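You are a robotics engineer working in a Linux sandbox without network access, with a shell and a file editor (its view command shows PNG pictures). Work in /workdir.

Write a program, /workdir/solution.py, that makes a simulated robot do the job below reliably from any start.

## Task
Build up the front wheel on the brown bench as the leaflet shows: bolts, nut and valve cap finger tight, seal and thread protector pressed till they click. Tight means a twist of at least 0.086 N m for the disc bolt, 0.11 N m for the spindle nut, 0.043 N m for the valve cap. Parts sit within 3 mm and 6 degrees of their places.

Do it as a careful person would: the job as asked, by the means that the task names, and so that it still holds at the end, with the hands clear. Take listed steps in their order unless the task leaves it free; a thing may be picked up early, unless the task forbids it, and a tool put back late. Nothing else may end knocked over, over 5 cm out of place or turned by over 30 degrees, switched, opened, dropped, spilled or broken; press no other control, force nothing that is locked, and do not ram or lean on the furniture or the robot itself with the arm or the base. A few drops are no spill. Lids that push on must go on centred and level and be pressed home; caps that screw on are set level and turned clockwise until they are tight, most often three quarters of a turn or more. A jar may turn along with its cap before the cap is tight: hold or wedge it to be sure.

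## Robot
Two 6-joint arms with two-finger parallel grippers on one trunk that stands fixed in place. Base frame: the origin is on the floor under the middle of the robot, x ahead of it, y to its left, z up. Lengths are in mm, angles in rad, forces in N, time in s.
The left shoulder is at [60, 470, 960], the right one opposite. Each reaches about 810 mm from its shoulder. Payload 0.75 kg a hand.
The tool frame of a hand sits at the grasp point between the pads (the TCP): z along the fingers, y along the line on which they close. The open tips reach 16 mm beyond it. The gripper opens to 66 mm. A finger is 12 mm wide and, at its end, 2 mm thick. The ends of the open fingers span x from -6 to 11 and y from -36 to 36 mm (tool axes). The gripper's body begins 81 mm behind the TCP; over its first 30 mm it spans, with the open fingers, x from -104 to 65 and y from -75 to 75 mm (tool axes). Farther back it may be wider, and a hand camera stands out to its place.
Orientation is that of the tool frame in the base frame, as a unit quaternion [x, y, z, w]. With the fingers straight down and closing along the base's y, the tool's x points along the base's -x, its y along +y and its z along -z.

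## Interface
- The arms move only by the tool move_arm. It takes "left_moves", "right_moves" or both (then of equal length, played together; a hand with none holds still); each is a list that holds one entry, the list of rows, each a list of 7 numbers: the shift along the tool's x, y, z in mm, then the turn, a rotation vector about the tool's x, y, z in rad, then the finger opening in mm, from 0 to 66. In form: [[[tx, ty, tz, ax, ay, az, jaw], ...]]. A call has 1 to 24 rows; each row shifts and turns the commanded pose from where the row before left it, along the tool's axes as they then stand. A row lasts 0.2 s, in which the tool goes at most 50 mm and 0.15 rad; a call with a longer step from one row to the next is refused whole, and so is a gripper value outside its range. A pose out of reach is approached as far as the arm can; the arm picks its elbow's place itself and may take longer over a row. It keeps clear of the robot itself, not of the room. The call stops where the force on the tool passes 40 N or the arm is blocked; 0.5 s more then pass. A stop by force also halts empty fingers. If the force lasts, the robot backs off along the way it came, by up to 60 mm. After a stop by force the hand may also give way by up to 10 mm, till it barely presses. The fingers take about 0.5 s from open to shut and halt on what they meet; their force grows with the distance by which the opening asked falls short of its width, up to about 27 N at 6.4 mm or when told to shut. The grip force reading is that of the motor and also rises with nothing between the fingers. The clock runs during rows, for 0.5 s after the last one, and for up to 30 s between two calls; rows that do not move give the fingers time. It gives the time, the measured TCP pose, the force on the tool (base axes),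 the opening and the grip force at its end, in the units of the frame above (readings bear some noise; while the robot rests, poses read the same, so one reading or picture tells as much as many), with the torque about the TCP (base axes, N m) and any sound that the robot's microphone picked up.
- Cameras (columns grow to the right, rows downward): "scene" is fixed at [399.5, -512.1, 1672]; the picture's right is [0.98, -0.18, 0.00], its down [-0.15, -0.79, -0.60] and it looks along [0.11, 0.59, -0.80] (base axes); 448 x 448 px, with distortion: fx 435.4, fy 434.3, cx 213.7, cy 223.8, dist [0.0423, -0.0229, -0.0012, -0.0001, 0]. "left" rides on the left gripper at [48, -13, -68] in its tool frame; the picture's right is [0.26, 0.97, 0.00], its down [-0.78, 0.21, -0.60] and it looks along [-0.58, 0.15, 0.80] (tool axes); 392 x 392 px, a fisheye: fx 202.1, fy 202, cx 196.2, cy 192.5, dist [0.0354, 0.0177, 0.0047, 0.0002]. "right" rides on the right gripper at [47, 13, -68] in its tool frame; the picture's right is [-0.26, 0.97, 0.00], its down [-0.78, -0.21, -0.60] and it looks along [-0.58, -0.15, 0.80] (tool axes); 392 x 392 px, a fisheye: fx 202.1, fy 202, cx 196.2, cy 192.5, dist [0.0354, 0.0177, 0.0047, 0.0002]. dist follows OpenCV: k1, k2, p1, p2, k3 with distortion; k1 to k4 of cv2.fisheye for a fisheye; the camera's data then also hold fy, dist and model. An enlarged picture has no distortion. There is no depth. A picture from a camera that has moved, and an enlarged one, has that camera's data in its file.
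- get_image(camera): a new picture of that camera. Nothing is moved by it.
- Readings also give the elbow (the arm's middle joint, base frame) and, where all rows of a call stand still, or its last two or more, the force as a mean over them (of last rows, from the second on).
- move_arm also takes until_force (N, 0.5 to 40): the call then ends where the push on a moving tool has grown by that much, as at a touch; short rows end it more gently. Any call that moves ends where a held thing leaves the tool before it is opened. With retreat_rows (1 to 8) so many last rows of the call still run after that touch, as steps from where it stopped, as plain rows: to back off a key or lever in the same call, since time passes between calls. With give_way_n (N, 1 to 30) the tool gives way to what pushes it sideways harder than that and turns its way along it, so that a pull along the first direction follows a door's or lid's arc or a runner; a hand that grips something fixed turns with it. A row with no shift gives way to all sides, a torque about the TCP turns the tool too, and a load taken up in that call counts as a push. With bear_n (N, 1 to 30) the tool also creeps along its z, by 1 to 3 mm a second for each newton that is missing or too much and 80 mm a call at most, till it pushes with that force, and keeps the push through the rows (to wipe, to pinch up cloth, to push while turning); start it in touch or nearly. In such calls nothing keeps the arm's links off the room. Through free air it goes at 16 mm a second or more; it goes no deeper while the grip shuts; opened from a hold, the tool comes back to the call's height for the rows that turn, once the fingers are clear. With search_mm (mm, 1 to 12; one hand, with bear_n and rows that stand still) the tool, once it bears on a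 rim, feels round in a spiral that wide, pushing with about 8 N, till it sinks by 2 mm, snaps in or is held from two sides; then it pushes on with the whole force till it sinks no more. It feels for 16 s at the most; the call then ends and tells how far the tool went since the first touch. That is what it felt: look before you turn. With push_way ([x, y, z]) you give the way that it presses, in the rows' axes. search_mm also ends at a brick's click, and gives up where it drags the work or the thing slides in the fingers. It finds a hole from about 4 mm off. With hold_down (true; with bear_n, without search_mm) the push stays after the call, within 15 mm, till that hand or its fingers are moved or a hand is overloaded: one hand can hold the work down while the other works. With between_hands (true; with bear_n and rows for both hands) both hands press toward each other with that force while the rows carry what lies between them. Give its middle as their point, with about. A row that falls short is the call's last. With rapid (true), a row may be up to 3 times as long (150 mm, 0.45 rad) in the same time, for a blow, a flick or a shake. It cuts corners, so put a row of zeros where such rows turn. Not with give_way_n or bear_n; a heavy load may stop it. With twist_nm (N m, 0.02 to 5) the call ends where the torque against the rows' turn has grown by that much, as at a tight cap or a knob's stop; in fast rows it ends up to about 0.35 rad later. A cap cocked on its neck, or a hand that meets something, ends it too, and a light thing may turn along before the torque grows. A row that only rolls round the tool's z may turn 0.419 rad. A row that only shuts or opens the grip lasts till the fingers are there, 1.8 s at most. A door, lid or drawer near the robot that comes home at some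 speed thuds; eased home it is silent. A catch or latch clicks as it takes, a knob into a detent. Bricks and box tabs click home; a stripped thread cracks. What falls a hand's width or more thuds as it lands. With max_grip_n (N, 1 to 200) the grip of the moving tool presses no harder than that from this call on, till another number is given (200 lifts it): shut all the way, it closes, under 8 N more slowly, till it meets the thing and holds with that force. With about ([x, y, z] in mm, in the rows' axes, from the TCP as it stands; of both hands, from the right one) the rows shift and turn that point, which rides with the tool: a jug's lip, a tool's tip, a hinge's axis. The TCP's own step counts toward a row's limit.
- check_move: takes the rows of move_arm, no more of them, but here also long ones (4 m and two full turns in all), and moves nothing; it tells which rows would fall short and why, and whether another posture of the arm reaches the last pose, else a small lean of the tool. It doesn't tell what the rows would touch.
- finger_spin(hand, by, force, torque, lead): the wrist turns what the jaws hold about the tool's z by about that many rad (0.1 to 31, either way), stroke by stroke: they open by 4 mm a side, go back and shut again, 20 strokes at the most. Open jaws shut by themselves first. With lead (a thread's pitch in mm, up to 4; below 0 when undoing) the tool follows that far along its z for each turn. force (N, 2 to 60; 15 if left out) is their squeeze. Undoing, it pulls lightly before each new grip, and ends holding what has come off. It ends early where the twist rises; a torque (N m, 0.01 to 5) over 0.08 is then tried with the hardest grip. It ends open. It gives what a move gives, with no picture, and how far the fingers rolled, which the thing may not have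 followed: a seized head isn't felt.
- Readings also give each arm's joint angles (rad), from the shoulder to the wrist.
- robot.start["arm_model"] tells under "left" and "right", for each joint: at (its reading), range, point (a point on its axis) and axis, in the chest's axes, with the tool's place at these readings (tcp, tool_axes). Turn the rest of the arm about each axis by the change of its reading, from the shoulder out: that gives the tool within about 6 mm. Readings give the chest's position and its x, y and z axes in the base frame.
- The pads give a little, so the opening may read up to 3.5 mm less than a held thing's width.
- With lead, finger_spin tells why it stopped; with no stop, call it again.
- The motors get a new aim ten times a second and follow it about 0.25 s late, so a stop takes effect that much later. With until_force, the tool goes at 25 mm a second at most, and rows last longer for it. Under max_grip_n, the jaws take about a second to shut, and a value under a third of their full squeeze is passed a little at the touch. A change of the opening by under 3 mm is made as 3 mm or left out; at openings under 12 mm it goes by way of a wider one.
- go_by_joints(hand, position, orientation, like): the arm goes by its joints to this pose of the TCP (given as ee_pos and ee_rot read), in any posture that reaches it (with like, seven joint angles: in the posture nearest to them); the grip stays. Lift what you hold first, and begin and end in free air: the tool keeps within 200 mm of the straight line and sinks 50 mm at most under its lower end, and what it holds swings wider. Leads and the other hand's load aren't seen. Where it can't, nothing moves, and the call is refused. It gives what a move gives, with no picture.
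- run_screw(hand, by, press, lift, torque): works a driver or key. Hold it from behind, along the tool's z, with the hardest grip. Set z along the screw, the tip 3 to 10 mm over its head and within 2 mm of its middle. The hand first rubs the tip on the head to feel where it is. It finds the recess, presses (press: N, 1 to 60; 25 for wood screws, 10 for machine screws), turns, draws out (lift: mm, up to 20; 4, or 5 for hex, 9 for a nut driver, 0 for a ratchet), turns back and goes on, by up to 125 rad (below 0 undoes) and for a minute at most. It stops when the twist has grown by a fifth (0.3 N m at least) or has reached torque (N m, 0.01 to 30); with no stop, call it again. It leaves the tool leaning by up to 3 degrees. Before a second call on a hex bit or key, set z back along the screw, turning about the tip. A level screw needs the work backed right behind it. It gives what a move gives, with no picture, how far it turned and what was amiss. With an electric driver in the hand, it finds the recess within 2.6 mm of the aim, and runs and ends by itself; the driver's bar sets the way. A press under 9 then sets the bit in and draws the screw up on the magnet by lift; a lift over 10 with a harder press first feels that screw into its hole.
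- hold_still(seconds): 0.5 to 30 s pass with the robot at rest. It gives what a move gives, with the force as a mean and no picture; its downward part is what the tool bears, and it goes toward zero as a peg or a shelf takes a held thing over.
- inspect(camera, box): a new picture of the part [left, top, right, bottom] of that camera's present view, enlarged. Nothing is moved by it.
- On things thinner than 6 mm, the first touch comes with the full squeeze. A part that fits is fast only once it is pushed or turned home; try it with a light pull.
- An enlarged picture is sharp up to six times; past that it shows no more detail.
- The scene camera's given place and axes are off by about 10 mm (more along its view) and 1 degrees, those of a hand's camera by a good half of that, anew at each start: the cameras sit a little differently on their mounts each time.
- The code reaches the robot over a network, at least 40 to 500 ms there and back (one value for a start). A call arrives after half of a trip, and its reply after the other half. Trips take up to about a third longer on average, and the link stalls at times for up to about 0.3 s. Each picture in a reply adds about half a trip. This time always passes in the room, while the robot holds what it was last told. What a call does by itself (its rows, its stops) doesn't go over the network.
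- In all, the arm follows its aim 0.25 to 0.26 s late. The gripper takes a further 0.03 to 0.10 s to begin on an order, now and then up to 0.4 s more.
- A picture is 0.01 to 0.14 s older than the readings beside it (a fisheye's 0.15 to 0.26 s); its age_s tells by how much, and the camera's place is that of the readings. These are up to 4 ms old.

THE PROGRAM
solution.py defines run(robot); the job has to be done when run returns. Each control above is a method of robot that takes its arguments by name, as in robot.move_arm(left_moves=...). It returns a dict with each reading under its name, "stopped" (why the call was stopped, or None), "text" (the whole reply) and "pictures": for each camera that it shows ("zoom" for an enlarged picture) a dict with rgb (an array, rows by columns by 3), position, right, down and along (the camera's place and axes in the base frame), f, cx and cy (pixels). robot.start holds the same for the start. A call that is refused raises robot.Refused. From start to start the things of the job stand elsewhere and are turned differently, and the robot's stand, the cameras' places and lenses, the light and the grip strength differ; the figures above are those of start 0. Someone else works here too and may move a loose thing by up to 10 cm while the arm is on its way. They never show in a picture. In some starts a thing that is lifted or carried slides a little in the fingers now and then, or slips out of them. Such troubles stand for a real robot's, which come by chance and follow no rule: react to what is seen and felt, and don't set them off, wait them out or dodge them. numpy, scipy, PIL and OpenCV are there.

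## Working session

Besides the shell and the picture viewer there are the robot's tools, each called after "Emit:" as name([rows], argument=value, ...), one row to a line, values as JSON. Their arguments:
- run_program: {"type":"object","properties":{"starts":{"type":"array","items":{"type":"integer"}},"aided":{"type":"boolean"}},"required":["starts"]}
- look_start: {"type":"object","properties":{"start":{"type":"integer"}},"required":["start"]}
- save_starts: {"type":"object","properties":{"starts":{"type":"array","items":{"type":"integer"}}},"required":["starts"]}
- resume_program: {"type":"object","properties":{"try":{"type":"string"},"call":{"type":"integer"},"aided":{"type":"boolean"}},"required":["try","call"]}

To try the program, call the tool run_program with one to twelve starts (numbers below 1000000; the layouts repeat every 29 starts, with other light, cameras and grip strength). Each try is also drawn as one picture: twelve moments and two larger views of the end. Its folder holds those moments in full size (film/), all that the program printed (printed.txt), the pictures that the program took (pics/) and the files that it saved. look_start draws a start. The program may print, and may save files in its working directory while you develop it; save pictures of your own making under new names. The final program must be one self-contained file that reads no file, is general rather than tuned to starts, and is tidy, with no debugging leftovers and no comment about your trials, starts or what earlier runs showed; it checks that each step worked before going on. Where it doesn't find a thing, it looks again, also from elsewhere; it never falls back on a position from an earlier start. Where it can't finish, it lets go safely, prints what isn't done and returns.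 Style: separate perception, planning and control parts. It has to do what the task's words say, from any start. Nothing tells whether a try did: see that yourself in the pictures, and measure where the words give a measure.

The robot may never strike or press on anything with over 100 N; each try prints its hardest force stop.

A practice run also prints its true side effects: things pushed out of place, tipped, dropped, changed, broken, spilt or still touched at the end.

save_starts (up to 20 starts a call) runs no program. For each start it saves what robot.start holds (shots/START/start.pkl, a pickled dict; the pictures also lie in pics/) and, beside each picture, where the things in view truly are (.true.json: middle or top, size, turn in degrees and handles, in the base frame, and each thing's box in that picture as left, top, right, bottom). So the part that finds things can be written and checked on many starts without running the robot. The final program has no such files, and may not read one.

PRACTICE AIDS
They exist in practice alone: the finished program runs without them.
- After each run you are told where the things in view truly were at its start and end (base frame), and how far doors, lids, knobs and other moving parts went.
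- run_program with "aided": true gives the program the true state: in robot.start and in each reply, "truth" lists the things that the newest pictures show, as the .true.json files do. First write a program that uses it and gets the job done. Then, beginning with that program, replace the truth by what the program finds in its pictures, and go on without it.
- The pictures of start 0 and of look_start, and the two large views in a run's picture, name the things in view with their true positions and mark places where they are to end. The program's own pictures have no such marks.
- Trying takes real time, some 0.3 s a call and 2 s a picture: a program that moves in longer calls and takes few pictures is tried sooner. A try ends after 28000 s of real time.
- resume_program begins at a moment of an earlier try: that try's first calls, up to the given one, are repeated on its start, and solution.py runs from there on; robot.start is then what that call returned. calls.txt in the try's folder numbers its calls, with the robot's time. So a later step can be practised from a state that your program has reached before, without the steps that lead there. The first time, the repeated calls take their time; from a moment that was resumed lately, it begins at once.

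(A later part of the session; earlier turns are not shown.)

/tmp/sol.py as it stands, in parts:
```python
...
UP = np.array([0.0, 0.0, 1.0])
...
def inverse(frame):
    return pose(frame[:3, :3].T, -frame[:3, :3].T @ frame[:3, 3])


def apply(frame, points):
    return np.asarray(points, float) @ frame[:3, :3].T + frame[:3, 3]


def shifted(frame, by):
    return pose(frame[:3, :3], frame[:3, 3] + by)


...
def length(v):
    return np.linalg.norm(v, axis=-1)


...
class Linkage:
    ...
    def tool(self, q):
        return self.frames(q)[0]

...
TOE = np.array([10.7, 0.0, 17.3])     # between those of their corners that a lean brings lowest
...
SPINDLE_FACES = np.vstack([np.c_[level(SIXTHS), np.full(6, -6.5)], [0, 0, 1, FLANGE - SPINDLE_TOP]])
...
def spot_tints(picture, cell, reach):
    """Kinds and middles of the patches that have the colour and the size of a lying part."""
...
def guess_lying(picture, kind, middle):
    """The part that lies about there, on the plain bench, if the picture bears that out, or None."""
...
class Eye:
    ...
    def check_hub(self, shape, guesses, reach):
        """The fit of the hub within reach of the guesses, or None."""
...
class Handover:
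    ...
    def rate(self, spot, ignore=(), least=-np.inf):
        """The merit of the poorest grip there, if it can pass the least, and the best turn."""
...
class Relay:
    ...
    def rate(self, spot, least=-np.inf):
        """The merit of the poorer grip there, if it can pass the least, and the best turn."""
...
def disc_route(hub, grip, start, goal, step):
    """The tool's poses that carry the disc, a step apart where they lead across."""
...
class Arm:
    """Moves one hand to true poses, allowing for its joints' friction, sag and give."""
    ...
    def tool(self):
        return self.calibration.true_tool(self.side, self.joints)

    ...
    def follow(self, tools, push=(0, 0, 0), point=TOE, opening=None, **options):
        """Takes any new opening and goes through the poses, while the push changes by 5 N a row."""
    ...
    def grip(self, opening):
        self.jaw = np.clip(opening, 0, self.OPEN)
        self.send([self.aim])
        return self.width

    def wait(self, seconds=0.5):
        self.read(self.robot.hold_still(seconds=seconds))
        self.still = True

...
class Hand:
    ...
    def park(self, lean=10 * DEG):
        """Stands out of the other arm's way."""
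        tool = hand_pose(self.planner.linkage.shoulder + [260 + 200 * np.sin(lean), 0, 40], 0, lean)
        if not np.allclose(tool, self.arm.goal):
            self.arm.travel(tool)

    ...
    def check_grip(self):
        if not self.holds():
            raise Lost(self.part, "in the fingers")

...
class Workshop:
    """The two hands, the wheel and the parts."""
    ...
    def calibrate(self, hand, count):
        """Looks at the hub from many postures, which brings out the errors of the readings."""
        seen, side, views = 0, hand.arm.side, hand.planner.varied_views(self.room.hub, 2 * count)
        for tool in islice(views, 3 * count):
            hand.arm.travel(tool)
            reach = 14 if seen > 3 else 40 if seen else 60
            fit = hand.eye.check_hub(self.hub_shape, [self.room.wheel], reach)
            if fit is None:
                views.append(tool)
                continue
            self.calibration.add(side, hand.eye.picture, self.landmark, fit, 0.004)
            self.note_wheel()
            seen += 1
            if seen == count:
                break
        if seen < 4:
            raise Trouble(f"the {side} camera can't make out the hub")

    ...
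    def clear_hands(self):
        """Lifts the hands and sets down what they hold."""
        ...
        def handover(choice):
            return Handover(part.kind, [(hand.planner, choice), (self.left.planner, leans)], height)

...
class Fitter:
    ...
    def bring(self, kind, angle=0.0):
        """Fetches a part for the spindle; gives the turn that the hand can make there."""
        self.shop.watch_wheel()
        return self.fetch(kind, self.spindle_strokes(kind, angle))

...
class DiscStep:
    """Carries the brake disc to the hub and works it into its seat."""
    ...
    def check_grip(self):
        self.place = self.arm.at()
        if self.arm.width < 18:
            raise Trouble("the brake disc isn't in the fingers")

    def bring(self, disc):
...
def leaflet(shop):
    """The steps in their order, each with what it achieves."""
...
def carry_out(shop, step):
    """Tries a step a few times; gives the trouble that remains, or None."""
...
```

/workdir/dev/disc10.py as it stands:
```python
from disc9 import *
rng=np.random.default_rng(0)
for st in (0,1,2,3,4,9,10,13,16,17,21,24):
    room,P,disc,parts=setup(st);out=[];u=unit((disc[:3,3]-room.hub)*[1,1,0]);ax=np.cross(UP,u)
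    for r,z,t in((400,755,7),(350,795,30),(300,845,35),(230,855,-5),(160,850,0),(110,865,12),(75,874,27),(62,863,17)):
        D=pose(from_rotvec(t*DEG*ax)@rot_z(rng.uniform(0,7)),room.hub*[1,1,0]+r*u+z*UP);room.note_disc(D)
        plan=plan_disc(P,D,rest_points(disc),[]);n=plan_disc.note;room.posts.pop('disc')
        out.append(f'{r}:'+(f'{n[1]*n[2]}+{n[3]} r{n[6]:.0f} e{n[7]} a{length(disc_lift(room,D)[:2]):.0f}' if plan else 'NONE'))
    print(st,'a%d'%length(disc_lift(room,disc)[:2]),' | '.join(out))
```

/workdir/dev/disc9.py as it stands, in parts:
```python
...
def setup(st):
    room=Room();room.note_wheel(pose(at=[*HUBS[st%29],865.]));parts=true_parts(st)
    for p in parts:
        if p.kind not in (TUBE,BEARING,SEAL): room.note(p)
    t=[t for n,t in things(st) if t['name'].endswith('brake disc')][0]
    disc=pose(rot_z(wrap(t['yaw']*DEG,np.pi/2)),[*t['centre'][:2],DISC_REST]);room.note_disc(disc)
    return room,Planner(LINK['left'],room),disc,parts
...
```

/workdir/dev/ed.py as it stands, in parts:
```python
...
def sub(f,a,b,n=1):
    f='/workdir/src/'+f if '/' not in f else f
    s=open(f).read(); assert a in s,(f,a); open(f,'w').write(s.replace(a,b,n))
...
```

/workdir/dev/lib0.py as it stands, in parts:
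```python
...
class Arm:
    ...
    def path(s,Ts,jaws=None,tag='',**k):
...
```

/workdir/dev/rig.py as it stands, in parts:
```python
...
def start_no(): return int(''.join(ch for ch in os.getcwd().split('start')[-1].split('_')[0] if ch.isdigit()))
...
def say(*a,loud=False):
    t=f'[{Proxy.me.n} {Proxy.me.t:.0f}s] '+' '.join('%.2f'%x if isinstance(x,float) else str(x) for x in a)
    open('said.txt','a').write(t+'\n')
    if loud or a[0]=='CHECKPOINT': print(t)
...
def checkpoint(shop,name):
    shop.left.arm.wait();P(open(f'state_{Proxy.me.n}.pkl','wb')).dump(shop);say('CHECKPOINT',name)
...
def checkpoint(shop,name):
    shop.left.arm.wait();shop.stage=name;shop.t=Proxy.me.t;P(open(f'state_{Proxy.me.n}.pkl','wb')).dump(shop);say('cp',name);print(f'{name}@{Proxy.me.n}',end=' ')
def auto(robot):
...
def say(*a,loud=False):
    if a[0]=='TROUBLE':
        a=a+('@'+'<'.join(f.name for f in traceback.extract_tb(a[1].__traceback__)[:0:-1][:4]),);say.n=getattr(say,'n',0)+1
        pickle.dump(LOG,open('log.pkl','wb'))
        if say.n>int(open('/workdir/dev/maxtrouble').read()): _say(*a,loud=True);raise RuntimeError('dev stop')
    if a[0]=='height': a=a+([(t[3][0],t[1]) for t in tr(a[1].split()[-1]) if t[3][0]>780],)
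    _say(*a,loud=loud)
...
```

```bash
cd /workdir/dev; cat > main.py <<'EOF'
import sys; sys.path.insert(0,'/workdir/dev')
from rig import *
DROPS={87:[330],104:[250]}
def rig_drop(shop,step,drops):
    carry=step.carry;arm=step.arm
    def dropping(grip,tool):
        if not drops or length((tool[:3,3]-shop.room.hub)[:2])>70: return carry(grip,tool)
        r=drops.pop(0);R=disc_route(shop.room.hub,grip,arm.goal,tool,14)
        k=next((i for i,T in enumerate(R) if (T@inverse(grip))[2,3]>922 and length(((T@inverse(grip))[:3,3]-shop.room.hub)[:2])<r),len(R)-3)
        step.check_grip();s=arm.follow(R[:k]);w=arm.width;arm.jaw=36;arm.follow(R[k:k+2]);arm.wait(1);arm.grip(0);say('DROP',r,w,s and s[:30],loud=True);step.check_grip()
    step.carry=dropping
@guarded
def run(robot):
    shop=Workshop(robot);S=leaflet(shop)
    rig_drop(shop,S[5][1].__self__,list(DROPS.get(start_no(),[])))
    for i,(n,f) in enumerate(S):
        t=carry_out(shop,f)
        if t: raise t
        checkpoint(shop,i)
    shop.clear_hands();[h.park() for h in shop.hands];print('ALL DONE')
EOF
echo 5400 > tmax; echo 12 > maxtrouble; sed -i "s/say('cp',name);print(f'{name}@{Proxy.me.n}',end=' ')/say('cp',name)/" rig.py; cat core.py | head -20 | cut -c1-200; sed -i 's/disc_lift(room,D)/disc_lift(P,D,plan[0])/; s/f.{n\[1\]\*n\[2\]}+{n\[3\]} r/f'"'"'B{disc_burden(P.linkage,D,D@plan[0]):.1f} {n[1]*n[2]}+{n[3]} r/; s/,.a%d.%length(disc_lift(room,disc)\[:2\])//' disc10.py; python3 disc10.py | cut -c1-260; for n in 814 1005 1064 1738 2223 2350 2439; do sed -n ${n}p /tmp/sol.py; done
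```

```text
import os
os.environ.setdefault('OMP_NUM_THREADS','1');os.environ.setdefault('OPENBLAS_NUM_THREADS','1')
import glob, pickle, time, sys, json
for _f in sorted(glob.glob('/workdir/src/*.py')): exec(compile(open(_f).read(),_f,'exec'))
from PIL import Image
np.set_printoptions(precision=2,suppress=True,linewidth=200)
def sheet(ims,cols,out='/tmp/m.png',size=None):
    if size: ims=[cv2.resize(i,(size,size),interpolation=cv2.INTER_AREA if i.shape[0]>size else cv2.INTER_CUBIC) for i in ims]
    ims=list(ims)+[ims[0]*0]*(-len(ims)%cols)
    Image.fromarray(np.vstack([np.hstack(ims[i:i+cols]) for i in range(0,len(ims),cols)])).save(out)
def draw(pic,items=(),s=2,text=''):
    im=cv2.resize(pic.rgb,None,fx=s,fy=s,interpolation=cv2.INTER_CUBIC)
    for k,(shape,P) in enumerate(items):
        _,uv,_=outline(pic,shape,inverse(pic.camera)@P)
        if not len(uv): continue
        fr=pic.sample(pic.free,uv)
        for p,f in zip(np.clip((uv+.5)*s-.5,-99,5000),fr): cv2.circle(im,(int(p[0]*16),int(p[1]*16)),12,[(0,255,0),(0,200,255),(255,0,255)][k%3] if f>.5 else (255,0,0),-1,cv2.LINE_AA,4)
    cv2.putText(im,text,(4,13*s),0,.45*s,(255,255,0),s)
    return im
def load(run): return pickle.load(open(glob.glob(f'/workdir/runs/{run}')[-1]+'/log.pkl','rb'))
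0 400:B0.4 45+5 r31 e0.95 a25 | 350:B0.0 35+15 r3 e0.95 a0 | 300:B-0.2 -35+15 r4 e0.91 a0 | 230:B0.5 35+15 r20 e0.95 a25 | 160:B1.4 35+15 r21 e0.95 a0 | 110:B1.4 35+15 r21 e0.95 a0 | 75:B1.8 -35+15 r27 e0.85 a0 | 62:B1.8 -45+5 r32 e0.91 a0
1 400:B-3.5 20+0 r2 e1.15 a25 | 350:B-2.8 -20+0 r1 e1.15 a0 | 300:B-3.7 -20+0 r1 e1.15 a0 | 230:B-2.9 15+5 r1 e1.1 a0 | 160:B-1.9 20+0 r1 e1.15 a0 | 110:B-1.7 -20+0 r1 e1.15 a0 | 75:B-1.4 -20+0 r1 e1.15 a0 | 62:B-0.8 -10+10 r0 e1.15 a0
2 400:B-0.1 10+15 r0 e1.14 a25 | 350:B-0.8 -25+0 r2 e1.14 a0 | 300:B-1.2 -25+0 r2 e1.14 a0 | 230:B-0.8 15+10 r1 e1.03 a0 | 160:B-0.8 25+0 r2 e1.14 a0 | 110:B-0.3 -30+0 r2 e1.22 a0 | 75:B-0.4 25+0 r2 e1.14 a0 | 62:B-0.1 -20+5 r1 e1.14 a0
3 400:B-2.8 35+15 r5 e0.87 a25 | 350:B-0.9 35+10 r3 e1.02 a0 | 300:B-1.2 35+10 r3 e1.02 a0 | 230:B-1.0 25+15 r7 e0.92 a0 | 160:B-0.4 35+10 r3 e1.02 a0 | 110:B0.3 35+10 r7 e1.02 a0 | 75:B0.6 35+10 r11 e1.02 a0 | 62:B1.3 35+5 r22 e0.92 a0
4 400:B-2.3 20+10 r2 e1.07 a25 | 350:B-2.0 -35+0 r3 e1.18 a0 | 300:B-1.6 -35+0 r3 e1.18 a0 | 230:B-1.4 15+15 r4 e1.07 a0 | 160:B-1.4 35+0 r3 e1.19 a0 | 110:B-0.8 35+0 r3 e1.19 a0 | 75:B-0.7 35+0 r3 e1.19 a0 | 62:B0.0 -35+0 r4 e1.18 a0
9 400:B-0.6 15+0 r1 e1.11 a25 | 350:B-1.1 -20+0 r1 e1.22 a0 | 300:B-1.4 -20+0 r1 e1.22 a0 | 230:B-1.5 15+0 r1 e1.11 a0 | 160:B-1.2 15+0 r1 e1.11 a0 | 110:B-1.1 -15+0 r1 e1.11 a0 | 75:B-1.0 -15+0 r1 e1.11 a0 | 62:B-0.8 -20+0 r1 e1.18 a0
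10 400:B0.4 40+10 r11 e0.95 a25 | 350:B0.5 35+15 r10 e0.95 a25 | 300:B0.4 -35+15 r8 e0.91 a25 | 230:B0.9 35+15 r24 e0.95 a25 | 160:B1.3 -35+15 r20 e0.91 a0 | 110:B1.6 35+15 r23 e0.95 a0 | 75:B1.9 35+10 r28 e0.68 a0 | 62:B2.1 -45+5 r37 e0.91 a0
13 400:B-2.9 30+10 r9 e1.04 a25 | 350:B-1.5 35+0 r3 e1.15 a0 | 300:B-2.0 -35+5 r3 e1.18 a0 | 230:B-1.5 20+15 r6 e1.15 a0 | 160:B-1.0 35+0 r3 e1.15 a0 | 110:B-0.6 35+0 r3 e1.15 a0 | 75:B-0.0 -35+0 r3 e1.06 a0 | 62:B0.1 -35+5 r4 e1.07 a0
16 400:B-1.7 35+5 r4 e1.1 a25 | 350:B-1.1 -35+10 r3 e1.17 a0 | 300:B-1.3 -35+10 r2 e1.17 a0 | 230:B-0.8 35+10 r6 e0.91 a0 | 160:B-0.0 35+5 r4 e1.1 a0 | 110:B0.0 -35+10 r4 e0.89 a0 | 75:B0.4 -35+10 r10 e1.17 a0 | 62:B0.7 -35+5 r12 e1.07 a0
17 400:B-0.8 35+15 r6 e1.1 a25 | 350:B-0.1 -35+10 r3 e0.98 a0 | 300:B-1.4 -35+10 r5 e0.98 a0 | 230:B0.1 35+15 r11 e1.1 a0 | 160:B0.4 -35+10 r9 e0.98 a0 | 110:B0.7 35+15 r13 e1.1 a0 | 75:B0.9 35+15 r15 e1.1 a0 | 62:B1.3 -35+10 r20 e0.98 a0
21 400:B-1.0 10+0 r1 e1.19 a25 | 350:B-0.7 -10+0 r0 e1.19 a0 | 300:B-1.9 -10+0 r0 e1.19 a0 | 230:B-2.2 10+0 r1 e1.19 a0 | 160:B-1.9 -10+0 r0 e1.19 a0 | 110:B-1.5 -10+0 r0 e1.19 a0 | 75:B-1.5 -10+0 r0 e1.19 a0 | 62:B-1.2 -10+0 r0 e1.19 a0
24 400:B-1.2 20+15 r2 e1.14 a25 | 350:B-0.6 -35+0 r3 e1.1 a0 | 300:B-0.9 -35+0 r2 e1.1 a0 | 230:B-0.8 20+15 r5 e1.14 a0 | 160:B-0.7 35+0 r3 e1.14 a0 | 110:B-0.1 35+0 r3 e1.14 a0 | 75:B0.0 -35+0 r3 e1.1 a0 | 62:B0.3 -35+0 r7 e1.1 a0
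        count, labels = cv2.connectedComponents(cv2.morphologyEx(patches, cv2.MORPH_OPEN, np.ones((5, 5))))
        for part in filter(None, (guess_lying(picture, *spot) for spot in spot_tints(picture, cell, 72))):
            picture.screens.append(SPINDLE_FACES @ inverse(self.arm.planner.room.wheel) @ picture.camera)
        shifts, lifted = np.array([way / 2, *(way + z * UP for z in (0, 25, 50, 75))]), shifted(disc, way)
            fit, picture = hand.eye.check_hub(self.hub_shape, [self.room.wheel], reach), hand.eye.picture
                self.mounted = {name: item for name, item in self.mounted.items() if item[0] is not part}
            return [lean for lean in choice if handover([lean]).rate(stand.place, [stand, part])[0] > merit]
```

```bash
cd /workdir/dev; python3 - <<'EOF'
from ed import *
sub('e_sight.py','''        count, labels = cv2.connectedComponents(cv2.morphologyEx(patches, cv2.MORPH_OPEN, np.ones((5, 5))))
''','''        patches = cv2.morphologyEx(patches, cv2.MORPH_OPEN, np.ones((5, 5)))
        count, labels = cv2.connectedComponents(patches)
''')
sub('e_sight.py','''        for part in filter(None, (guess_lying(picture, *spot) for spot in spot_tints(picture, cell, 72))):
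''','''        guesses = [guess_lying(picture, *spot) for spot in spot_tints(picture, cell, 72)]
        for part in filter(None, guesses):
''')
sub('e_sight.py','''            picture.screens.append(SPINDLE_FACES @ inverse(self.arm.planner.room.wheel) @ picture.camera)
''','''            wheel = self.arm.planner.room.wheel
            picture.screens.append(SPINDLE_FACES @ inverse(wheel) @ picture.camera)
''')
sub('f_plan.py','''        shifts, lifted = np.array([way / 2, *(way + z * UP for z in (0, 25, 50, 75))]), shifted(disc, way)
''','''        shifts = np.array([way / 2, *(way + z * UP for z in (0, 25, 50, 75))])
        lifted = shifted(disc, way)
''')
sub('i_shop.py','''            fit, picture = hand.eye.check_hub(self.hub_shape, [self.room.wheel], reach), hand.eye.picture
            if fit is not None:
                shift = picture.on_level''','''            fit = hand.eye.check_hub(self.hub_shape, [self.room.wheel], reach)
            if fit is not None:
                shift = hand.eye.picture.on_level''')
sub('i_shop.py','''{name: item for name, item in self.mounted.items() if item[0] is not part}''','''{name: item for name, item in self.mounted.items()
                                if item[0] is not part}''')
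sub('i_shop.py','''[lean for lean in choice if handover([lean]).rate(stand.place, [stand, part])[0] > merit]''','''[lean for lean in choice
                    if handover([lean]).rate(stand.place, [stand, part])[0] > merit]''')
EOF
python3 build.py /tmp/sol.py; cp main.py ../solution.py; rm -rf ../src_064; cp -r ../src ../src_064; df -h /workdir | tail -1; python3 - <<'EOF'
# dry test of DiscStep control flow with a perfect fake arm
from disc9 import *
import core
core.say=lambda *a,**k:print(*a)
room,P,disc,parts=setup(10)
class A:
    linkage=P.linkage;width=24;OPEN=66;load=();weight=0
    def __init__(s): s.goal=s.tool=np.eye(4)
    def go(s,t,*a,**k): s.goal=s.tool=t
    travel=settle=move=approach=go
    def follow(s,T,**k): s.go(T[-1])
    def is_at(s,*a): return Arm.is_at(s,*a)
    def at(s,p=TOE): return apply(s.tool,p)
    def grip(s,o): return 24
    def rise(s,h): pass
class E:
    def check_disc(s,g,r): return g[0]
    def look(s,*a): return None
from types import SimpleNamespace as N
shop=N(room=room,left=N(arm=A(),eye=E(),planner=P),disc=disc)
DiscStep(shop).bring(disc)
EOF
```

```text
undefined set()
long [] lines 2942
/dev/vda        252G  8.1G   74G  10% /
plan (158, -1, 35, 15, 3, 6, 15.9, 0.91)
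take [0. 0. 0.]
drawn 31.705864176924436 [0. 0. 0.] 24Traceback (most recent call last):
  File "<stdin>", line 21, in <module>
  File "/workdir/src/j_steps.py", line 350, in bring
    self.set_down(grip, release)
    ~~~~~~~~~~~~~^^^^^^^^^^^^^^^
  File "/workdir/src/j_steps.py", line 403, in set_down
    self.carry(grip, shifted(tool, 55 * UP))
    ~~~~~~~~~~^^^^^^^^^^^^^^^^^^^^^^^^^^^^^^
  File "/workdir/src/j_steps.py", line 394, in carry
    arm.lag = 0.5 * arm.lag
                    ^^^^^^^
AttributeError: 'A' object has no attribute 'lag'
```

Emit:
run_program(starts=[87,90,93,96,97,99,104,106,108,109,111,115], aided=true)

```text
start 87: the program ran to its end; ended at 1065 s after 839 calls; force stops 0; side effects: fw bolt0 is still touched; picture: runs/064_start87/film.png
truly, at the start (base frame, mm): long distance tube middle [605.0, -216.0, 770.0], turned 5.0 degrees; ball bearing middle [557.0, -161.0, 746.0], turned -123.0 degrees; brake disc middle [609.0, 601.0, 758.0], turned -96.0 degrees; short collar middle [415.0, -240.0, 751.0], turned -30.0 degrees; spindle washer middle [407.0, -109.0, 755.0], turned -89.0 degrees; dust seal middle [467.0, -157.0, 744.0], turned 0.0 degrees; disc bolt middle [477.0, -286.0, 758.0], turned -83.0 degrees; disc bolt middle [516.0, -282.0, 758.0], turned -83.0 degrees; disc bolt middle [556.0, -277.0, 758.0], turned -83.0 degrees; disc bolt middle [596.0, -273.0, 758.0], turned -83.0 degrees; spindle nut middle [413.0, -48.0, 745.0], turned -99.0 degrees; thread protector middle [409.0, 464.0, 748.0], turned -111.0 degrees; valve cap middle [412.0, -11.0, 748.0], turned -55.0 degrees; washer peg middle [407.0, -109.0, 749.0], turned -89.0 degrees; bolt block middle [536.0, -280.0, 750.0], turned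 -83.0 degrees; red lead middle [479.0, -450.0, 743.0]
truly, at the end (base frame, mm): brake disc middle [705.0, 179.0, 867.0], turned 180.0 degrees; short collar middle [412.0, 59.0, 751.0], turned 23.0 degrees; spindle washer middle [407.0, -109.0, 755.0], turned -89.0 degrees; dust seal middle [705.0, 180.0, 866.0], turned -73.0 degrees; disc bolt middle [734.0, 155.0, 897.0], turned -106.0 degrees; disc bolt middle [517.0, -282.0, 758.0], turned -84.0 degrees; disc bolt middle [557.0, -277.0, 758.0], turned -84.0 degrees; disc bolt middle [596.0, -273.0, 758.0], turned -84.0 degrees; spindle nut middle [413.0, -48.0, 745.0], turned -99.0 degrees; thread protector middle [409.0, 464.0, 748.0], turned -111.0 degrees; valve cap middle [412.0, -11.0, 748.0], turned -55.0 degrees; bench wheel middle [705.0, 180.0, 826.0], turned -90.0 degrees; leaflet middle [946.0, 186.0, 1033.0], turned -89.0 degrees; red lead middle [479.0, -450.0, 743.0]; green lead middle [479.0, -549.0, 743.0]; red plug middle [576.0, -428.0, 746.0], turned -90.0 degrees
[587 737s] DROP 330 23.50 None
[587 737s] TROUBLE the brake disc isn't in the fingers @check_grip<carry<dropping<set_down
[839 1065s] sample:71 < contrast:78 < edge_score:260 < <lambda>:124 < fit_held:124 < _held:41 < check_held:299 < see_hold:124 < enter:52 < start:77 < start_thread:262 < fit_bolt:270 < carry_out:29 < run:17 ValueError('cannot reshape array of size 0 into shape (0,2)')

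start 90: the program ran to its end; ended at 4626 s after 2653 calls; force stops 2, the hardest at 40 N; side effects: none; picture: runs/064_start90/film.png
truly, at the start (base frame, mm): long distance tube middle [343.0, -255.0, 770.0], turned 37.0 degrees; ball bearing middle [487.0, -191.0, 746.0], turned 165.0 degrees; brake disc middle [475.0, 580.0, 758.0], turned -66.0 degrees; short collar middle [386.0, -321.0, 751.0], turned -171.0 degrees; spindle washer middle [364.0, -169.0, 755.0], turned -88.0 degrees; dust seal middle [412.0, -244.0, 744.0], turned -97.0 degrees; disc bolt middle [478.0, -266.0, 758.0], turned -104.0 degrees; disc bolt middle [517.0, -276.0, 758.0], turned -104.0 degrees; disc bolt middle [555.0, -285.0, 758.0], turned -104.0 degrees; disc bolt middle [594.0, -295.0, 758.0], turned -104.0 degrees; spindle nut middle [425.0, -161.0, 745.0], turned -76.0 degrees; thread protector middle [423.0, 396.0, 748.0], turned -90.0 degrees; valve cap middle [354.0, 13.0, 748.0], turned -96.0 degrees; washer peg middle [364.0, -169.0, 749.0], turned -88.0 degrees
truly, at the end (base frame, mm): long distance tube middle [655.0, 130.0, 820.0], turned 43.0 degrees; brake disc middle [655.0, 130.0, 867.0], turned -180.0 degrees; short collar middle [655.0, 130.0, 873.0], turned -131.0 degrees; spindle washer middle [655.0, 130.0, 885.0], turned -59.0 degrees; dust seal middle [655.0, 130.0, 866.0], turned -29.0 degrees; disc bolt middle [683.0, 102.0, 866.0], turned -105.0 degrees; spindle nut middle [655.0, 130.0, 892.0], turned -17.0 degrees; thread protector middle [655.0, 130.0, 908.0], turned -12.0 degrees; valve cap middle [484.0, 115.0, 876.0], turned -158.0 degrees; red lead middle [429.0, -500.0, 743.0]; green lead middle [429.0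, -599.0, 743.0]; disc rest middle [475.0, 579.0, 748.0], turned 23.0 degrees; red plug middle [526.0, -478.0, 746.0], turned -90.0 degrees; red plug middle [526.0, -524.0, 746.0], turned -90.0 degrees; green plug middle [526.0, -576.0, 746.0], turned -90.0 degrees; green plug middle [526.0, -622.0, 746.0], turned -90.0 degrees
[721 1008s] TROUBLE the short collar isn't where it was @see<take<ferry<ferry_to_stand
ALL DONE

start 93: the program ran to its end; ended at 3835 s after 2144 calls; force stops 0; side effects: none; picture: runs/064_start93/film.png
truly, at the start (base frame, mm): long distance tube middle [470.0, -223.0, 770.0], turned 148.0 degrees; ball bearing middle [420.0, -159.0, 746.0], turned 71.0 degrees; brake disc middle [352.0, 667.0, 758.0], turned -84.0 degrees; short collar middle [620.0, -208.0, 751.0], turned -56.0 degrees; spindle washer middle [260.0, -59.0, 755.0], turned -85.0 degrees; dust seal middle [405.0, -87.0, 744.0], turned 180.0 degrees; disc bolt middle [255.0, -227.0, 758.0], turned -88.0 degrees; disc bolt middle [295.0, -226.0, 758.0], turned -88.0 degrees; disc bolt middle [335.0, -225.0, 758.0], turned -88.0 degrees; disc bolt middle [375.0, -224.0, 758.0], turned -88.0 degrees; spindle nut middle [355.0, -68.0, 745.0], turned -102.0 degrees; thread protector middle [273.0, 350.0, 748.0], turned -121.0 degrees; valve cap middle [265.0, 175.0, 748.0], turned -121.0 degrees; bolt block middle [315.0, -225.0, 750.0], turned -88.0 degrees; washer peg middle [260.0, -59.0, 749.0], turned -85.0 degrees; red plug middle [426.0, -378.0, 746.0], turned -90.0 degrees
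truly, at the end (base frame, mm): ball bearing middle [555.0, 230.0, 856.0], turned -175.0 degrees; brake disc middle [556.0, 229.0, 867.0], turned 180.0 degrees; short collar middle [555.0, 230.0, 873.0], turned 53.0 degrees; spindle washer middle [555.0, 229.0, 885.0], turned 13.0 degrees; dust seal middle [555.0, 230.0, 866.0], turned -51.0 degrees; disc bolt middle [583.0, 258.0, 866.0], turned -32.0 degrees; disc bolt middle [527.0, 258.0, 866.0], turned -30.0 degrees; disc bolt middle [583.0, 202.0, 866.0], turned -52.0 degrees; disc bolt middle [527.0, 202.0, 866.0], turned -20.0 degrees; spindle nut middle [555.0, 230.0, 892.0], turned -116.0 degrees; thread protector middle [555.0, 230.0, 908.0], turned -95.0 degrees; valve cap middle [384.0, 215.0, 876.0], turned -177.0 degrees; green plug middle [426.0, -476.0, 746.0], turned -90.0 degrees; green lead middle [329.0, -499.0, 743.0]; red plug middle [426.0, -424.0, 746.0], turned -90.0 degrees; green plug middle [426.0, -522.0, 746.0], turned -90.0 degrees
ALL DONE

start 96: the program ran to its end; ended at 3520 s after 2165 calls; force stops 0; side effects: none; picture: runs/064_start96/film.png
truly, at the start (base frame, mm): long distance tube middle [574.0, -144.0, 770.0], turned -12.0 degrees; ball bearing middle [516.0, -49.0, 746.0], turned -40.0 degrees; brake disc middle [486.0, 771.0, 758.0], turned -107.0 degrees; short collar middle [557.0, -104.0, 751.0], turned -161.0 degrees; spindle washer middle [414.0, -20.0, 755.0], turned -63.0 degrees; dust seal middle [312.0, -1.0, 744.0], turned -100.0 degrees; disc bolt middle [321.0, -87.0, 758.0], turned -106.0 degrees; disc bolt middle [360.0, -98.0, 758.0], turned -106.0 degrees; disc bolt middle [398.0, -109.0, 758.0], turned -106.0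 degrees; disc bolt middle [437.0, -120.0, 758.0], turned -106.0 degrees; spindle nut middle [369.0, 206.0, 745.0], turned -85.0 degrees; valve cap middle [295.0, 195.0, 748.0], turned -93.0 degrees; bolt block middle [379.0, -103.0, 750.0], turned -106.0 degrees; washer peg middle [414.0, -20.0, 749.0], turned -63.0 degrees; red lead middle [379.0, -300.0, 743.0]; red plug middle [476.0, -278.0, 746.0], turned -90.0 degrees
truly, at the end (base frame, mm): brake disc middle [606.0, 330.0, 867.0], turned -180.0 degrees; short collar middle [605.0, 330.0, 873.0], turned -86.0 degrees; spindle washer middle [605.0, 330.0, 885.0], turned -19.0 degrees; dust seal middle [605.0, 330.0, 866.0], turned -56.0 degrees; disc bolt middle [577.0, 358.0, 866.0], turned -76.0 degrees; disc bolt middle [633.0, 302.0, 866.0], turned -114.0 degrees; disc bolt middle [577.0, 302.0, 866.0], turned -79.0 degrees; disc bolt middle [633.0, 358.0, 866.0], turned -56.0 degrees; spindle nut middle [605.0, 330.0, 892.0], turned -43.0 degrees; thread protector middle [605.0, 330.0, 908.0], turned -39.0 degrees; valve cap middle [434.0, 315.0, 876.0], turned -117.0 degrees; green lead middle [379.0, -399.0, 743.0]; white plug middle [476.0, -474.0, 746.0], turned -90.0 degrees; green plug middle [476.0, -422.0, 746.0], turned -90.0 degrees; green plug middle [476.0, -376.0, 746.0], turned -90.0 degrees; red lead middle [379.0, -300.0, 743.0]
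[1058 1479s] TROUBLE no free way to the disc bolt @hover<take<fetch<fetch
ALL DONE

start 97: the program ran to its end; ended at 1199 s after 796 calls; force stops 0; side effects: fw bolt2 is still touched; picture: runs/064_start97/film.png
truly, at the start (base frame, mm): long distance tube middle [427.0, -271.0, 770.0], turned -150.0 degrees; ball bearing middle [528.0, -157.0, 746.0], turned -92.0 degrees; brake disc middle [630.0, 640.0, 758.0], turned -108.0 degrees; short collar middle [387.0, -192.0, 751.0], turned -40.0 degrees; spindle washer middle [409.0, -78.0, 755.0], turned -83.0 degrees; dust seal middle [438.0, -167.0, 744.0], turned -95.0 degrees; disc bolt middle [467.0, -252.0, 749.0], turned 4.0 degrees; disc bolt middle [533.0, -245.0, 758.0], turned -83.0 degrees; disc bolt middle [573.0, -240.0, 758.0], turned -83.0 degrees; disc bolt middle [613.0, -236.0, 758.0], turned -83.0 degrees; spindle nut middle [423.0, 73.0, 745.0], turned -73.0 degrees; valve cap middle [538.0, -110.0, 748.0], turned -124.0 degrees; washer peg middle [409.0, -78.0, 749.0], turned -83.0 degrees; bolt block middle [553.0, -243.0, 750.0], turned -83.0 degrees; red lead middle [479.0, -450.0, 743.0]; red plug middle [576.0, -428.0, 746.0], turned -90.0 degrees
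truly, at the end (base frame, mm): long distance tube middle [705.0, 180.0, 820.0], turned -98.0 degrees; brake disc middle [705.0, 179.0, 867.0], turned 180.0 degrees; short collar middle [388.0, -192.0, 751.0], turned -40.0 degrees; spindle washer middle [409.0, -78.0, 755.0], turned -83.0 degrees; dust seal middle [705.0, 180.0, 866.0], turned -131.0 degrees; disc bolt middle [467.0, -252.0, 749.0], turned 4.0 degrees; disc bolt middle [534.0, -245.0, 758.0], turned -83.0 degrees; disc bolt middle [735.0, 154.0, 899.0], turned -48.0 degrees; disc bolt middle [613.0, -236.0, 758.0], turned -83.0 degrees; spindle nut middle [423.0, 73.0, 745.0], turned -73.0 degrees; valve cap middle [538.0, -110.0, 748.0], turned -124.0 degrees; bench wheel middle [705.0, 180.0, 826.0], turned -90.0 degrees; leaflet middle [943.0, 154.0, 1033.0], turned -91.0 degrees; red lead middle [479.0, -450.0, 743.0]; green lead middle [479.0, -549.0, 743.0]; red plug middle [576.0, -474.0, 746.0], turned -90.0 degrees
[736 1100s] TROUBLE no free way to the disc bolt @hover<take<fetch<fetch
[796 1198s] sample:71 < contrast:78 < edge_score:260 < <lambda>:124 < fit_held:124 < _held:41 < check_held:299 < see_hold:124 < enter:52 < start:77 < start_thread:262 < fit_bolt:270 < carry_out:29 < run:17 ValueError('cannot reshape array of size 0 into shape (0,2)')

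start 99: the program ran to its end; ended at 3794 s after 2394 calls; force stops 0; side effects: none; picture: runs/064_start99/film.png
truly, at the start (base frame, mm): long distance tube middle [657.0, -208.0, 770.0], turned 157.0 degrees; ball bearing middle [497.0, -182.0, 746.0], turned 118.0 degrees; brake disc middle [506.0, 625.0, 758.0], turned -64.0 degrees; short collar middle [290.0, 218.0, 751.0], turned -158.0 degrees; spindle washer middle [429.0, -174.0, 755.0], turned -69.0 degrees; dust seal middle [313.0, -165.0, 744.0], turned -87.0 degrees; disc bolt middle [384.0, -285.0, 758.0], turned -94.0 degrees; disc bolt middle [424.0, -287.0, 758.0], turned -94.0 degrees; disc bolt middle [464.0, -290.0, 758.0], turned -94.0 degrees; disc bolt middle [504.0, -293.0, 758.0], turned -94.0 degrees; spindle nut middle [361.0, 90.0, 745.0], turned -104.0 degrees; thread protector middle [339.0, 334.0, 748.0], turned -63.0 degrees; valve cap middle [320.0, 10.0, 748.0], turned -94.0 degrees; washer peg middle [429.0, -174.0, 749.0], turned -69.0 degrees; bolt block middle [444.0, -289.0, 750.0], turned -94.0 degrees; bench wheel middle [605.0, 180.0, 826.0], turned -90.0 degrees
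truly, at the end (base frame, mm): brake disc middle [605.0, 180.0, 867.0], turned -180.0 degrees; short collar middle [606.0, 180.0, 873.0], turned 169.0 degrees; spindle washer middle [605.0, 180.0, 885.0], turned -25.0 degrees; dust seal middle [605.0, 180.0, 866.0], turned -39.0 degrees; disc bolt middle [633.0, 152.0, 866.0], turned -74.0 degrees; disc bolt middle [577.0, 208.0, 866.0], turned -31.0 degrees; disc bolt middle [577.0, 152.0, 866.0], turned -23.0 degrees; disc bolt middle [633.0, 208.0, 866.0], turned -49.0 degrees; spindle nut middle [605.0, 180.0, 892.0], turned -178.0 degrees; thread protector middle [605.0, 180.0, 908.0], turned -35.0 degrees; valve cap middle [434.0, 165.0, 876.0], turned -143.0 degrees; red lead middle [379.0, -450.0, 743.0]; green lead middle [379.0, -549.0, 743.0]; red plug middle [476.0, -474.0, 746.0], turned -90.0 degrees; red plug middle [476.0, -428.0, 746.0], turned -90.0 degrees; green plug middle [476.0, -526.0, 746.0], turned -90.0 degrees
[360 418s] TROUBLE the ball bearing isn't where it was @see<take<ferry<fetch
ALL DONE

start 104: the program ran to its end; ended at 4262 s after 2860 calls; force stops 0; side effects: none; picture: runs/064_start104/film.png
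truly, at the start (base frame, mm): long distance tube middle [694.0, -184.0, 770.0], turned -13.0 degrees; ball bearing middle [390.0, -155.0, 746.0], turned -80.0 degrees; brake disc middle [521.0, 679.0, 758.0], turned -94.0 degrees; short collar middle [385.0, 64.0, 751.0], turned -88.0 degrees; spindle washer middle [504.0, -131.0, 755.0], turned -83.0 degrees; dust seal middle [449.0, -144.0, 744.0], turned -89.0 degrees; disc bolt middle [416.0, -213.0, 749.0], turned -142.0 degrees; disc bolt middle [513.0, -211.0, 758.0], turned -84.0 degrees; disc bolt middle [553.0, -207.0, 758.0], turned -84.0 degrees; disc bolt middle [593.0, -203.0, 758.0], turned -84.0 degrees; spindle nut middle [537.0, -73.0, 745.0], turned -60.0 degrees; thread protector middle [478.0, 493.0, 748.0], turned -92.0 degrees; valve cap middle [412.0, 138.0, 748.0], turned -83.0 degrees; washer peg middle [504.0, -131.0, 749.0], turned -83.0 degrees; bolt block middle [533.0, -209.0, 750.0], turned -84.0 degrees; red lead middle [479.0, -400.0, 743.0]
truly, at the end (base frame, mm): ball bearing middle [705.0, 230.0, 856.0], turned -44.0 degrees; brake disc middle [705.0, 230.0, 867.0], turned 180.0 degrees; short collar middle [705.0, 230.0, 873.0], turned -127.0 degrees; spindle washer middle [706.0, 230.0, 885.0], turned -54.0 degrees; dust seal middle [705.0, 230.0, 866.0], turned -5.0 degrees; disc bolt middle [677.0, 258.0, 866.0], turned 153.0 degrees; disc bolt middle [733.0, 202.0, 866.0], turned -105.0 degrees; disc bolt middle [677.0, 202.0, 866.0], turned -89.0 degrees; disc bolt middle [733.0, 258.0, 866.0], turned -98.0 degrees; spindle nut middle [705.0, 230.0, 892.0], turned 9.0 degrees; thread protector middle [705.0, 230.0, 908.0], turned -20.0 degrees; valve cap middle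 [534.0, 215.0, 876.0], turned -129.0 degrees; green lead middle [479.0, -499.0, 743.0]; red lead middle [479.0, -400.0, 743.0]; green plug middle [576.0, -476.0, 746.0], turned -90.0 degrees; red plug middle [576.0, -424.0, 746.0], turned -90.0 degrees
[483 546s] TROUBLE the dust seal isn't in the fingers @check_grip<take<fetch<fetch
[543 617s] TROUBLE the dust seal isn't where it was @see<take<fetch<fetch
[625 705s] TROUBLE the dust seal isn't in the fingers @check_grip<take<fetch<fetch
[760 863s] DROP 250 24.70 None
[760 863s] TROUBLE the brake disc isn't in the fingers @check_grip<carry<dropping<set_down
ALL DONE

start 106: the program ran to its end; ended at 3556 s after 2062 calls; force stops 0; side effects: none; picture: runs/064_start106/film.png
truly, at the start (base frame, mm): long distance tube middle [568.0, -142.0, 770.0], turned -85.0 degrees; ball bearing middle [649.0, -103.0, 746.0], turned -159.0 degrees; brake disc middle [467.0, 711.0, 758.0], turned -95.0 degrees; short collar middle [401.0, -68.0, 751.0], turned -156.0 degrees; spindle washer middle [363.0, -17.0, 755.0], turned -84.0 degrees; dust seal middle [322.0, -76.0, 744.0], turned -102.0 degrees; disc bolt middle [323.0, -159.0, 758.0], turned -95.0 degrees; disc bolt middle [363.0, -163.0, 758.0], turned -95.0 degrees; disc bolt middle [402.0, -167.0, 758.0], turned -95.0 degrees; disc bolt middle [442.0, -171.0, 758.0], turned -95.0 degrees; spindle nut middle [355.0, 189.0, 745.0], turned -102.0 degrees; thread protector middle [304.0, 475.0, 748.0], turned -117.0 degrees; valve cap middle [315.0, 169.0, 748.0], turned -105.0 degrees; bolt block middle [382.0, -165.0, 750.0], turned -95.0 degrees; washer peg middle [363.0, -17.0, 749.0], turned -84.0 degrees; red lead middle [379.0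, -350.0, 743.0]
truly, at the end (base frame, mm): ball bearing middle [605.0, 280.0, 856.0], turned -155.0 degrees; brake disc middle [606.0, 279.0, 867.0], turned -180.0 degrees; short collar middle [605.0, 280.0, 873.0], turned -120.0 degrees; spindle washer middle [605.0, 280.0, 885.0], turned -46.0 degrees; dust seal middle [605.0, 280.0, 866.0], turned -31.0 degrees; disc bolt middle [577.0, 308.0, 866.0], turned -98.0 degrees; disc bolt middle [633.0, 308.0, 866.0], turned -55.0 degrees; disc bolt middle [577.0, 252.0, 866.0], turned -77.0 degrees; disc bolt middle [633.0, 252.0, 866.0], turned -118.0 degrees; spindle nut middle [605.0, 280.0, 892.0], turned -109.0 degrees; thread protector middle [605.0, 280.0, 908.0], turned -51.0 degrees; valve cap middle [434.0, 265.0, 876.0], turned -154.0 degrees; green lead middle [379.0, -449.0, 743.0]; green plug middle [476.0, -472.0, 746.0], turned -90.0 degrees; green plug middle [476.0, -426.0, 746.0], turned -90.0 degrees; white plug middle [476.0, -524.0, 746.0], turned -90.0 degrees
ALL DONE

start 108: the program ran to its end; ended at 3476 s after 2129 calls; force stops 0; side effects: none; picture: runs/064_start108/film.png
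truly, at the start (base frame, mm): long distance tube middle [636.0, -79.0, 770.0], turned 55.0 degrees; ball bearing middle [484.0, -66.0, 746.0], turned -126.0 degrees; brake disc middle [479.0, 718.0, 758.0], turned -71.0 degrees; short collar middle [311.0, -153.0, 751.0], turned -22.0 degrees; spindle washer middle [362.0, -11.0, 755.0], turned -92.0 degrees; dust seal middle [277.0, -44.0, 744.0], turned -57.0 degrees; disc bolt middle [370.0, -164.0, 758.0], turned -77.0 degrees; disc bolt middle [409.0, -155.0, 758.0], turned -77.0 degrees; disc bolt middle [448.0, -146.0, 758.0], turned -77.0 degrees; disc bolt middle [487.0, -137.0, 758.0], turned -77.0 degrees; spindle nut middle [323.0, 162.0, 745.0], turned -109.0 degrees; thread protector middle [255.0, 531.0, 748.0], turned -92.0 degrees; valve cap middle [262.0, 108.0, 748.0], turned -102.0 degrees; bolt block middle [429.0, -151.0, 750.0], turned -77.0 degrees; washer peg middle [362.0, -11.0, 749.0], turned -92.0 degrees; red lead middle [329.0, -350.0, 743.0]
truly, at the end (base frame, mm): ball bearing middle [555.0, 280.0, 856.0], turned -142.0 degrees; brake disc middle [556.0, 280.0, 867.0], turned -180.0 degrees; short collar middle [555.0, 280.0, 873.0], turned 61.0 degrees; spindle washer middle [555.0, 280.0, 885.0], turned -23.0 degrees; dust seal middle [555.0, 280.0, 866.0], turned 4.0 degrees; disc bolt middle [583.0, 308.0, 866.0], turned -82.0 degrees; disc bolt middle [527.0, 252.0, 866.0], turned 38.0 degrees; disc bolt middle [527.0, 308.0, 866.0], turned -25.0 degrees; disc bolt middle [583.0, 252.0, 866.0], turned 8.0 degrees; spindle nut middle [555.0, 280.0, 892.0], turned 130.0 degrees; thread protector middle [555.0, 280.0, 908.0], turned -139.0 degrees; valve cap middle [384.0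, 265.0, 876.0], turned -164.0 degrees; green lead middle [329.0, -449.0, 743.0]; green plug middle [426.0, -472.0, 746.0], turned -90.0 degrees; green plug middle [426.0, -426.0, 746.0], turned -90.0 degrees; white plug middle [426.0, -524.0, 746.0], turned -90.0 degrees
[1190 1758s] TROUBLE the disc bolt has levered the hand aside @turn<screw<fit_bolt
[1215 1808s] TROUBLE the disc bolt has levered the hand aside @turn<screw<fit_bolt
ALL DONE

start 109: the program ran to its end; ended at 3644 s after 2287 calls; force stops 0; side effects: none; picture: runs/064_start109/film.png
truly, at the start (base frame, mm): long distance tube middle [560.0, -140.0, 770.0], turned 12.0 degrees; ball bearing middle [491.0, -89.0, 746.0], turned 89.0 degrees; brake disc middle [439.0, 676.0, 758.0], turned -64.0 degrees; short collar middle [258.0, -229.0, 751.0], turned -10.0 degrees; spindle washer middle [274.0, -74.0, 755.0], turned -72.0 degrees; dust seal middle [407.0, -123.0, 744.0], turned -118.0 degrees; disc bolt middle [306.0, -184.0, 758.0], turned -96.0 degrees; disc bolt middle [346.0, -188.0, 758.0], turned -96.0 degrees; disc bolt middle [386.0, -192.0, 758.0], turned -96.0 degrees; disc bolt middle [425.0, -196.0, 758.0], turned -96.0 degrees; spindle nut middle [288.0, 134.0, 745.0], turned -87.0 degrees; thread protector middle [260.0, 489.0, 748.0], turned -107.0 degrees; valve cap middle [263.0, 16.0, 748.0], turned -77.0 degrees; bolt block middle [366.0, -190.0, 750.0], turned -96.0 degrees; washer peg middle [274.0, -74.0, 749.0], turned -72.0 degrees; red lead middle [329.0, -400.0, 743.0]
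truly, at the end (base frame, mm): ball bearing middle [555.0, 230.0, 856.0], turned 86.0 degrees; brake disc middle [556.0, 229.0, 867.0], turned 180.0 degrees; short collar middle [555.0, 230.0, 873.0], turned -12.0 degrees; spindle washer middle [555.0, 230.0, 885.0], turned 1.0 degrees; dust seal middle [555.0, 230.0, 866.0], turned -86.0 degrees; disc bolt middle [527.0, 258.0, 866.0], turned 28.0 degrees; disc bolt middle [583.0, 258.0, 866.0], turned 40.0 degrees; disc bolt middle [527.0, 202.0, 866.0], turned 39.0 degrees; disc bolt middle [583.0, 202.0, 866.0], turned 5.0 degrees; spindle nut middle [555.0, 230.0, 892.0], turned -116.0 degrees; thread protector middle [555.0, 230.0, 908.0], turned -163.0 degrees; valve cap middle [384.0, 215.0, 876.0], turned -139.0 degrees; green lead middle [329.0, -499.0, 743.0]; green plug middle [426.0, -476.0, 746.0], turned -90.0 degrees; green plug middle [426.0, -522.0, 746.0], turned -90.0 degrees; red plug middle [426.0, -424.0, 746.0], turned -90.0 degrees
[551 768s] TROUBLE the dust seal isn't in the fingers @check_grip<take<fetch<fetch
ALL DONE

start 111: the program ran to its end; ended at 4039 s after 2337 calls; force stops 0; side effects: none; picture: runs/064_start111/film.png
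truly, at the start (base frame, mm): long distance tube middle [343.0, -159.0, 770.0], turned 70.0 degrees; ball bearing middle [589.0, -137.0, 746.0], turned 55.0 degrees; brake disc middle [518.0, 655.0, 758.0], turned -93.0 degrees; short collar middle [564.0, -258.0, 751.0], turned -98.0 degrees; spindle washer middle [364.0, -90.0, 755.0], turned -81.0 degrees; dust seal middle [397.0, -146.0, 744.0], turned 95.0 degrees; disc bolt middle [400.0, -200.0, 758.0], turned -90.0 degrees; disc bolt middle [440.0, -200.0, 758.0], turned -90.0 degrees; disc bolt middle [480.0, -200.0, 758.0], turned -90.0 degrees; disc bolt middle [520.0, -200.0, 758.0], turned -90.0 degrees; spindle nut middle [441.0, -93.0, 745.0], turned -104.0 degrees; thread protector middle [446.0, 507.0, 748.0], turned -118.0 degrees; valve cap middle [355.0, 173.0, 748.0], turned -72.0 degrees; bolt block middle [460.0, -200.0, 750.0], turned -90.0 degrees; red lead middle [429.0, -400.0, 743.0]; washer peg middle [364.0, -90.0, 749.0], turned -81.0 degrees
truly, at the end (base frame, mm): long distance tube middle [655.0, 230.0, 820.0], turned 121.0 degrees; ball bearing middle [655.0, 230.0, 856.0], turned 60.0 degrees; brake disc middle [655.0, 231.0, 867.0], turned 180.0 degrees; short collar middle [656.0, 230.0, 873.0], turned -46.0 degrees; spindle washer middle [655.0, 230.0, 885.0], turned -43.0 degrees; dust seal middle [655.0, 230.0, 866.0], turned 163.0 degrees; disc bolt middle [627.0, 258.0, 866.0], turned -82.0 degrees; disc bolt middle [683.0, 202.0, 866.0], turned -106.0 degrees; disc bolt middle [683.0, 258.0, 866.0], turned -36.0 degrees; disc bolt middle [627.0, 202.0, 866.0], turned -42.0 degrees; spindle nut middle [655.0, 230.0, 892.0], turned -52.0 degrees; thread protector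 middle [655.0, 230.0, 908.0], turned -29.0 degrees; valve cap middle [484.0, 215.0, 876.0], turned -108.0 degrees; green lead middle [429.0, -499.0, 743.0]; red lead middle [429.0, -400.0, 743.0]; green plug middle [526.0, -476.0, 746.0], turned -90.0 degrees
[480 628s] TROUBLE the dust seal slipped from the fingers @start<fit_seal
[1904 3267s] TROUBLE the left arm can't take a pose that the step needs @follow<move<lower<slip_on
ALL DONE

start 115: the program ran to its end; ended at 2491 s after 1761 calls; force stops 0; side effects: none; picture: runs/064_start115/film.png
truly, at the start (base frame, mm): long distance tube middle [448.0, -112.0, 770.0], turned 131.0 degrees; ball bearing middle [614.0, -152.0, 746.0], turned 11.0 degrees; brake disc middle [559.0, 688.0, 758.0], turned -101.0 degrees; short collar middle [493.0, -98.0, 751.0], turned 9.0 degrees; spindle washer middle [360.0, -53.0, 755.0], turned -109.0 degrees; dust seal middle [376.0, -116.0, 744.0], turned 68.0 degrees; disc bolt middle [400.0, -200.0, 758.0], turned -90.0 degrees; disc bolt middle [440.0, -200.0, 758.0], turned -90.0 degrees; disc bolt middle [480.0, -200.0, 758.0], turned -90.0 degrees; disc bolt middle [520.0, -200.0, 758.0], turned -90.0 degrees; spindle nut middle [487.0, -36.0, 745.0], turned -110.0 degrees; thread protector middle [436.0, 508.0, 748.0], turned -93.0 degrees; valve cap middle [362.0, 92.0, 748.0], turned -76.0 degrees; bolt block middle [460.0, -200.0, 750.0], turned -90.0 degrees; washer peg middle [360.0, -53.0, 749.0], turned -109.0 degrees; red lead middle [429.0, -400.0, 743.0]
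truly, at the end (base frame, mm): long distance tube middle [656.0, 230.0, 820.0], turned 162.0 degrees; brake disc middle [656.0, 231.0, 867.0], turned -180.0 degrees; short collar middle [493.0, -97.0, 751.0], turned 8.0 degrees; spindle washer middle [360.0, -53.0, 755.0], turned -109.0 degrees; dust seal middle [656.0, 230.0, 866.0], turned 81.0 degrees; disc bolt middle [492.0, -99.0, 759.0], turned -90.0 degrees; disc bolt middle [440.0, -200.0, 758.0], turned -91.0 degrees; disc bolt middle [684.0, 258.0, 866.0], turned -62.0 degrees; disc bolt middle [684.0, 202.0, 866.0], turned -107.0 degrees; spindle nut middle [487.0, -36.0, 745.0], turned -110.0 degrees; thread protector middle [436.0, 508.0, 748.0], turned -93.0 degrees; valve cap middle [362.0, 92.0, 748.0], turned -76.0 degrees; bolt block middle [460.0, -200.0, 750.0], turned -91.0 degrees; washer peg middle [360.0, -53.0, 749.0], turned -109.0 degrees; green lead middle [429.0, -499.0, 743.0]; red lead middle [429.0, -400.0, 743.0]
[447 505s] TROUBLE the dust seal isn't where it was @see<take<fetch<fetch
[1475 2100s] TROUBLE no free way to the disc bolt @hover<take<fetch<fetch
[1525 2164s] TROUBLE no free way to the disc bolt @hover<take<fetch<fetch
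[1585 2254s] TROUBLE no free way to the disc bolt @hover<take<fetch<fetch
[1631 2314s] TROUBLE no free way to the disc bolt @hover<take<fetch<fetch
[1673 2371s] TROUBLE no free way to the disc bolt @hover<take<fetch<fetch
[1717 2432s] TROUBLE no free way to the disc bolt @hover<take<fetch<fetch
[1761 2491s] TROUBLE no free way to the disc bolt @hover<take<fetch<fetch
[1761 2491s] hover:54 < take:90 < fetch:216 < fetch:28 < fit_bolt:270 < carry_out:29 < run:18 Trouble('no free way to the disc bolt')
```

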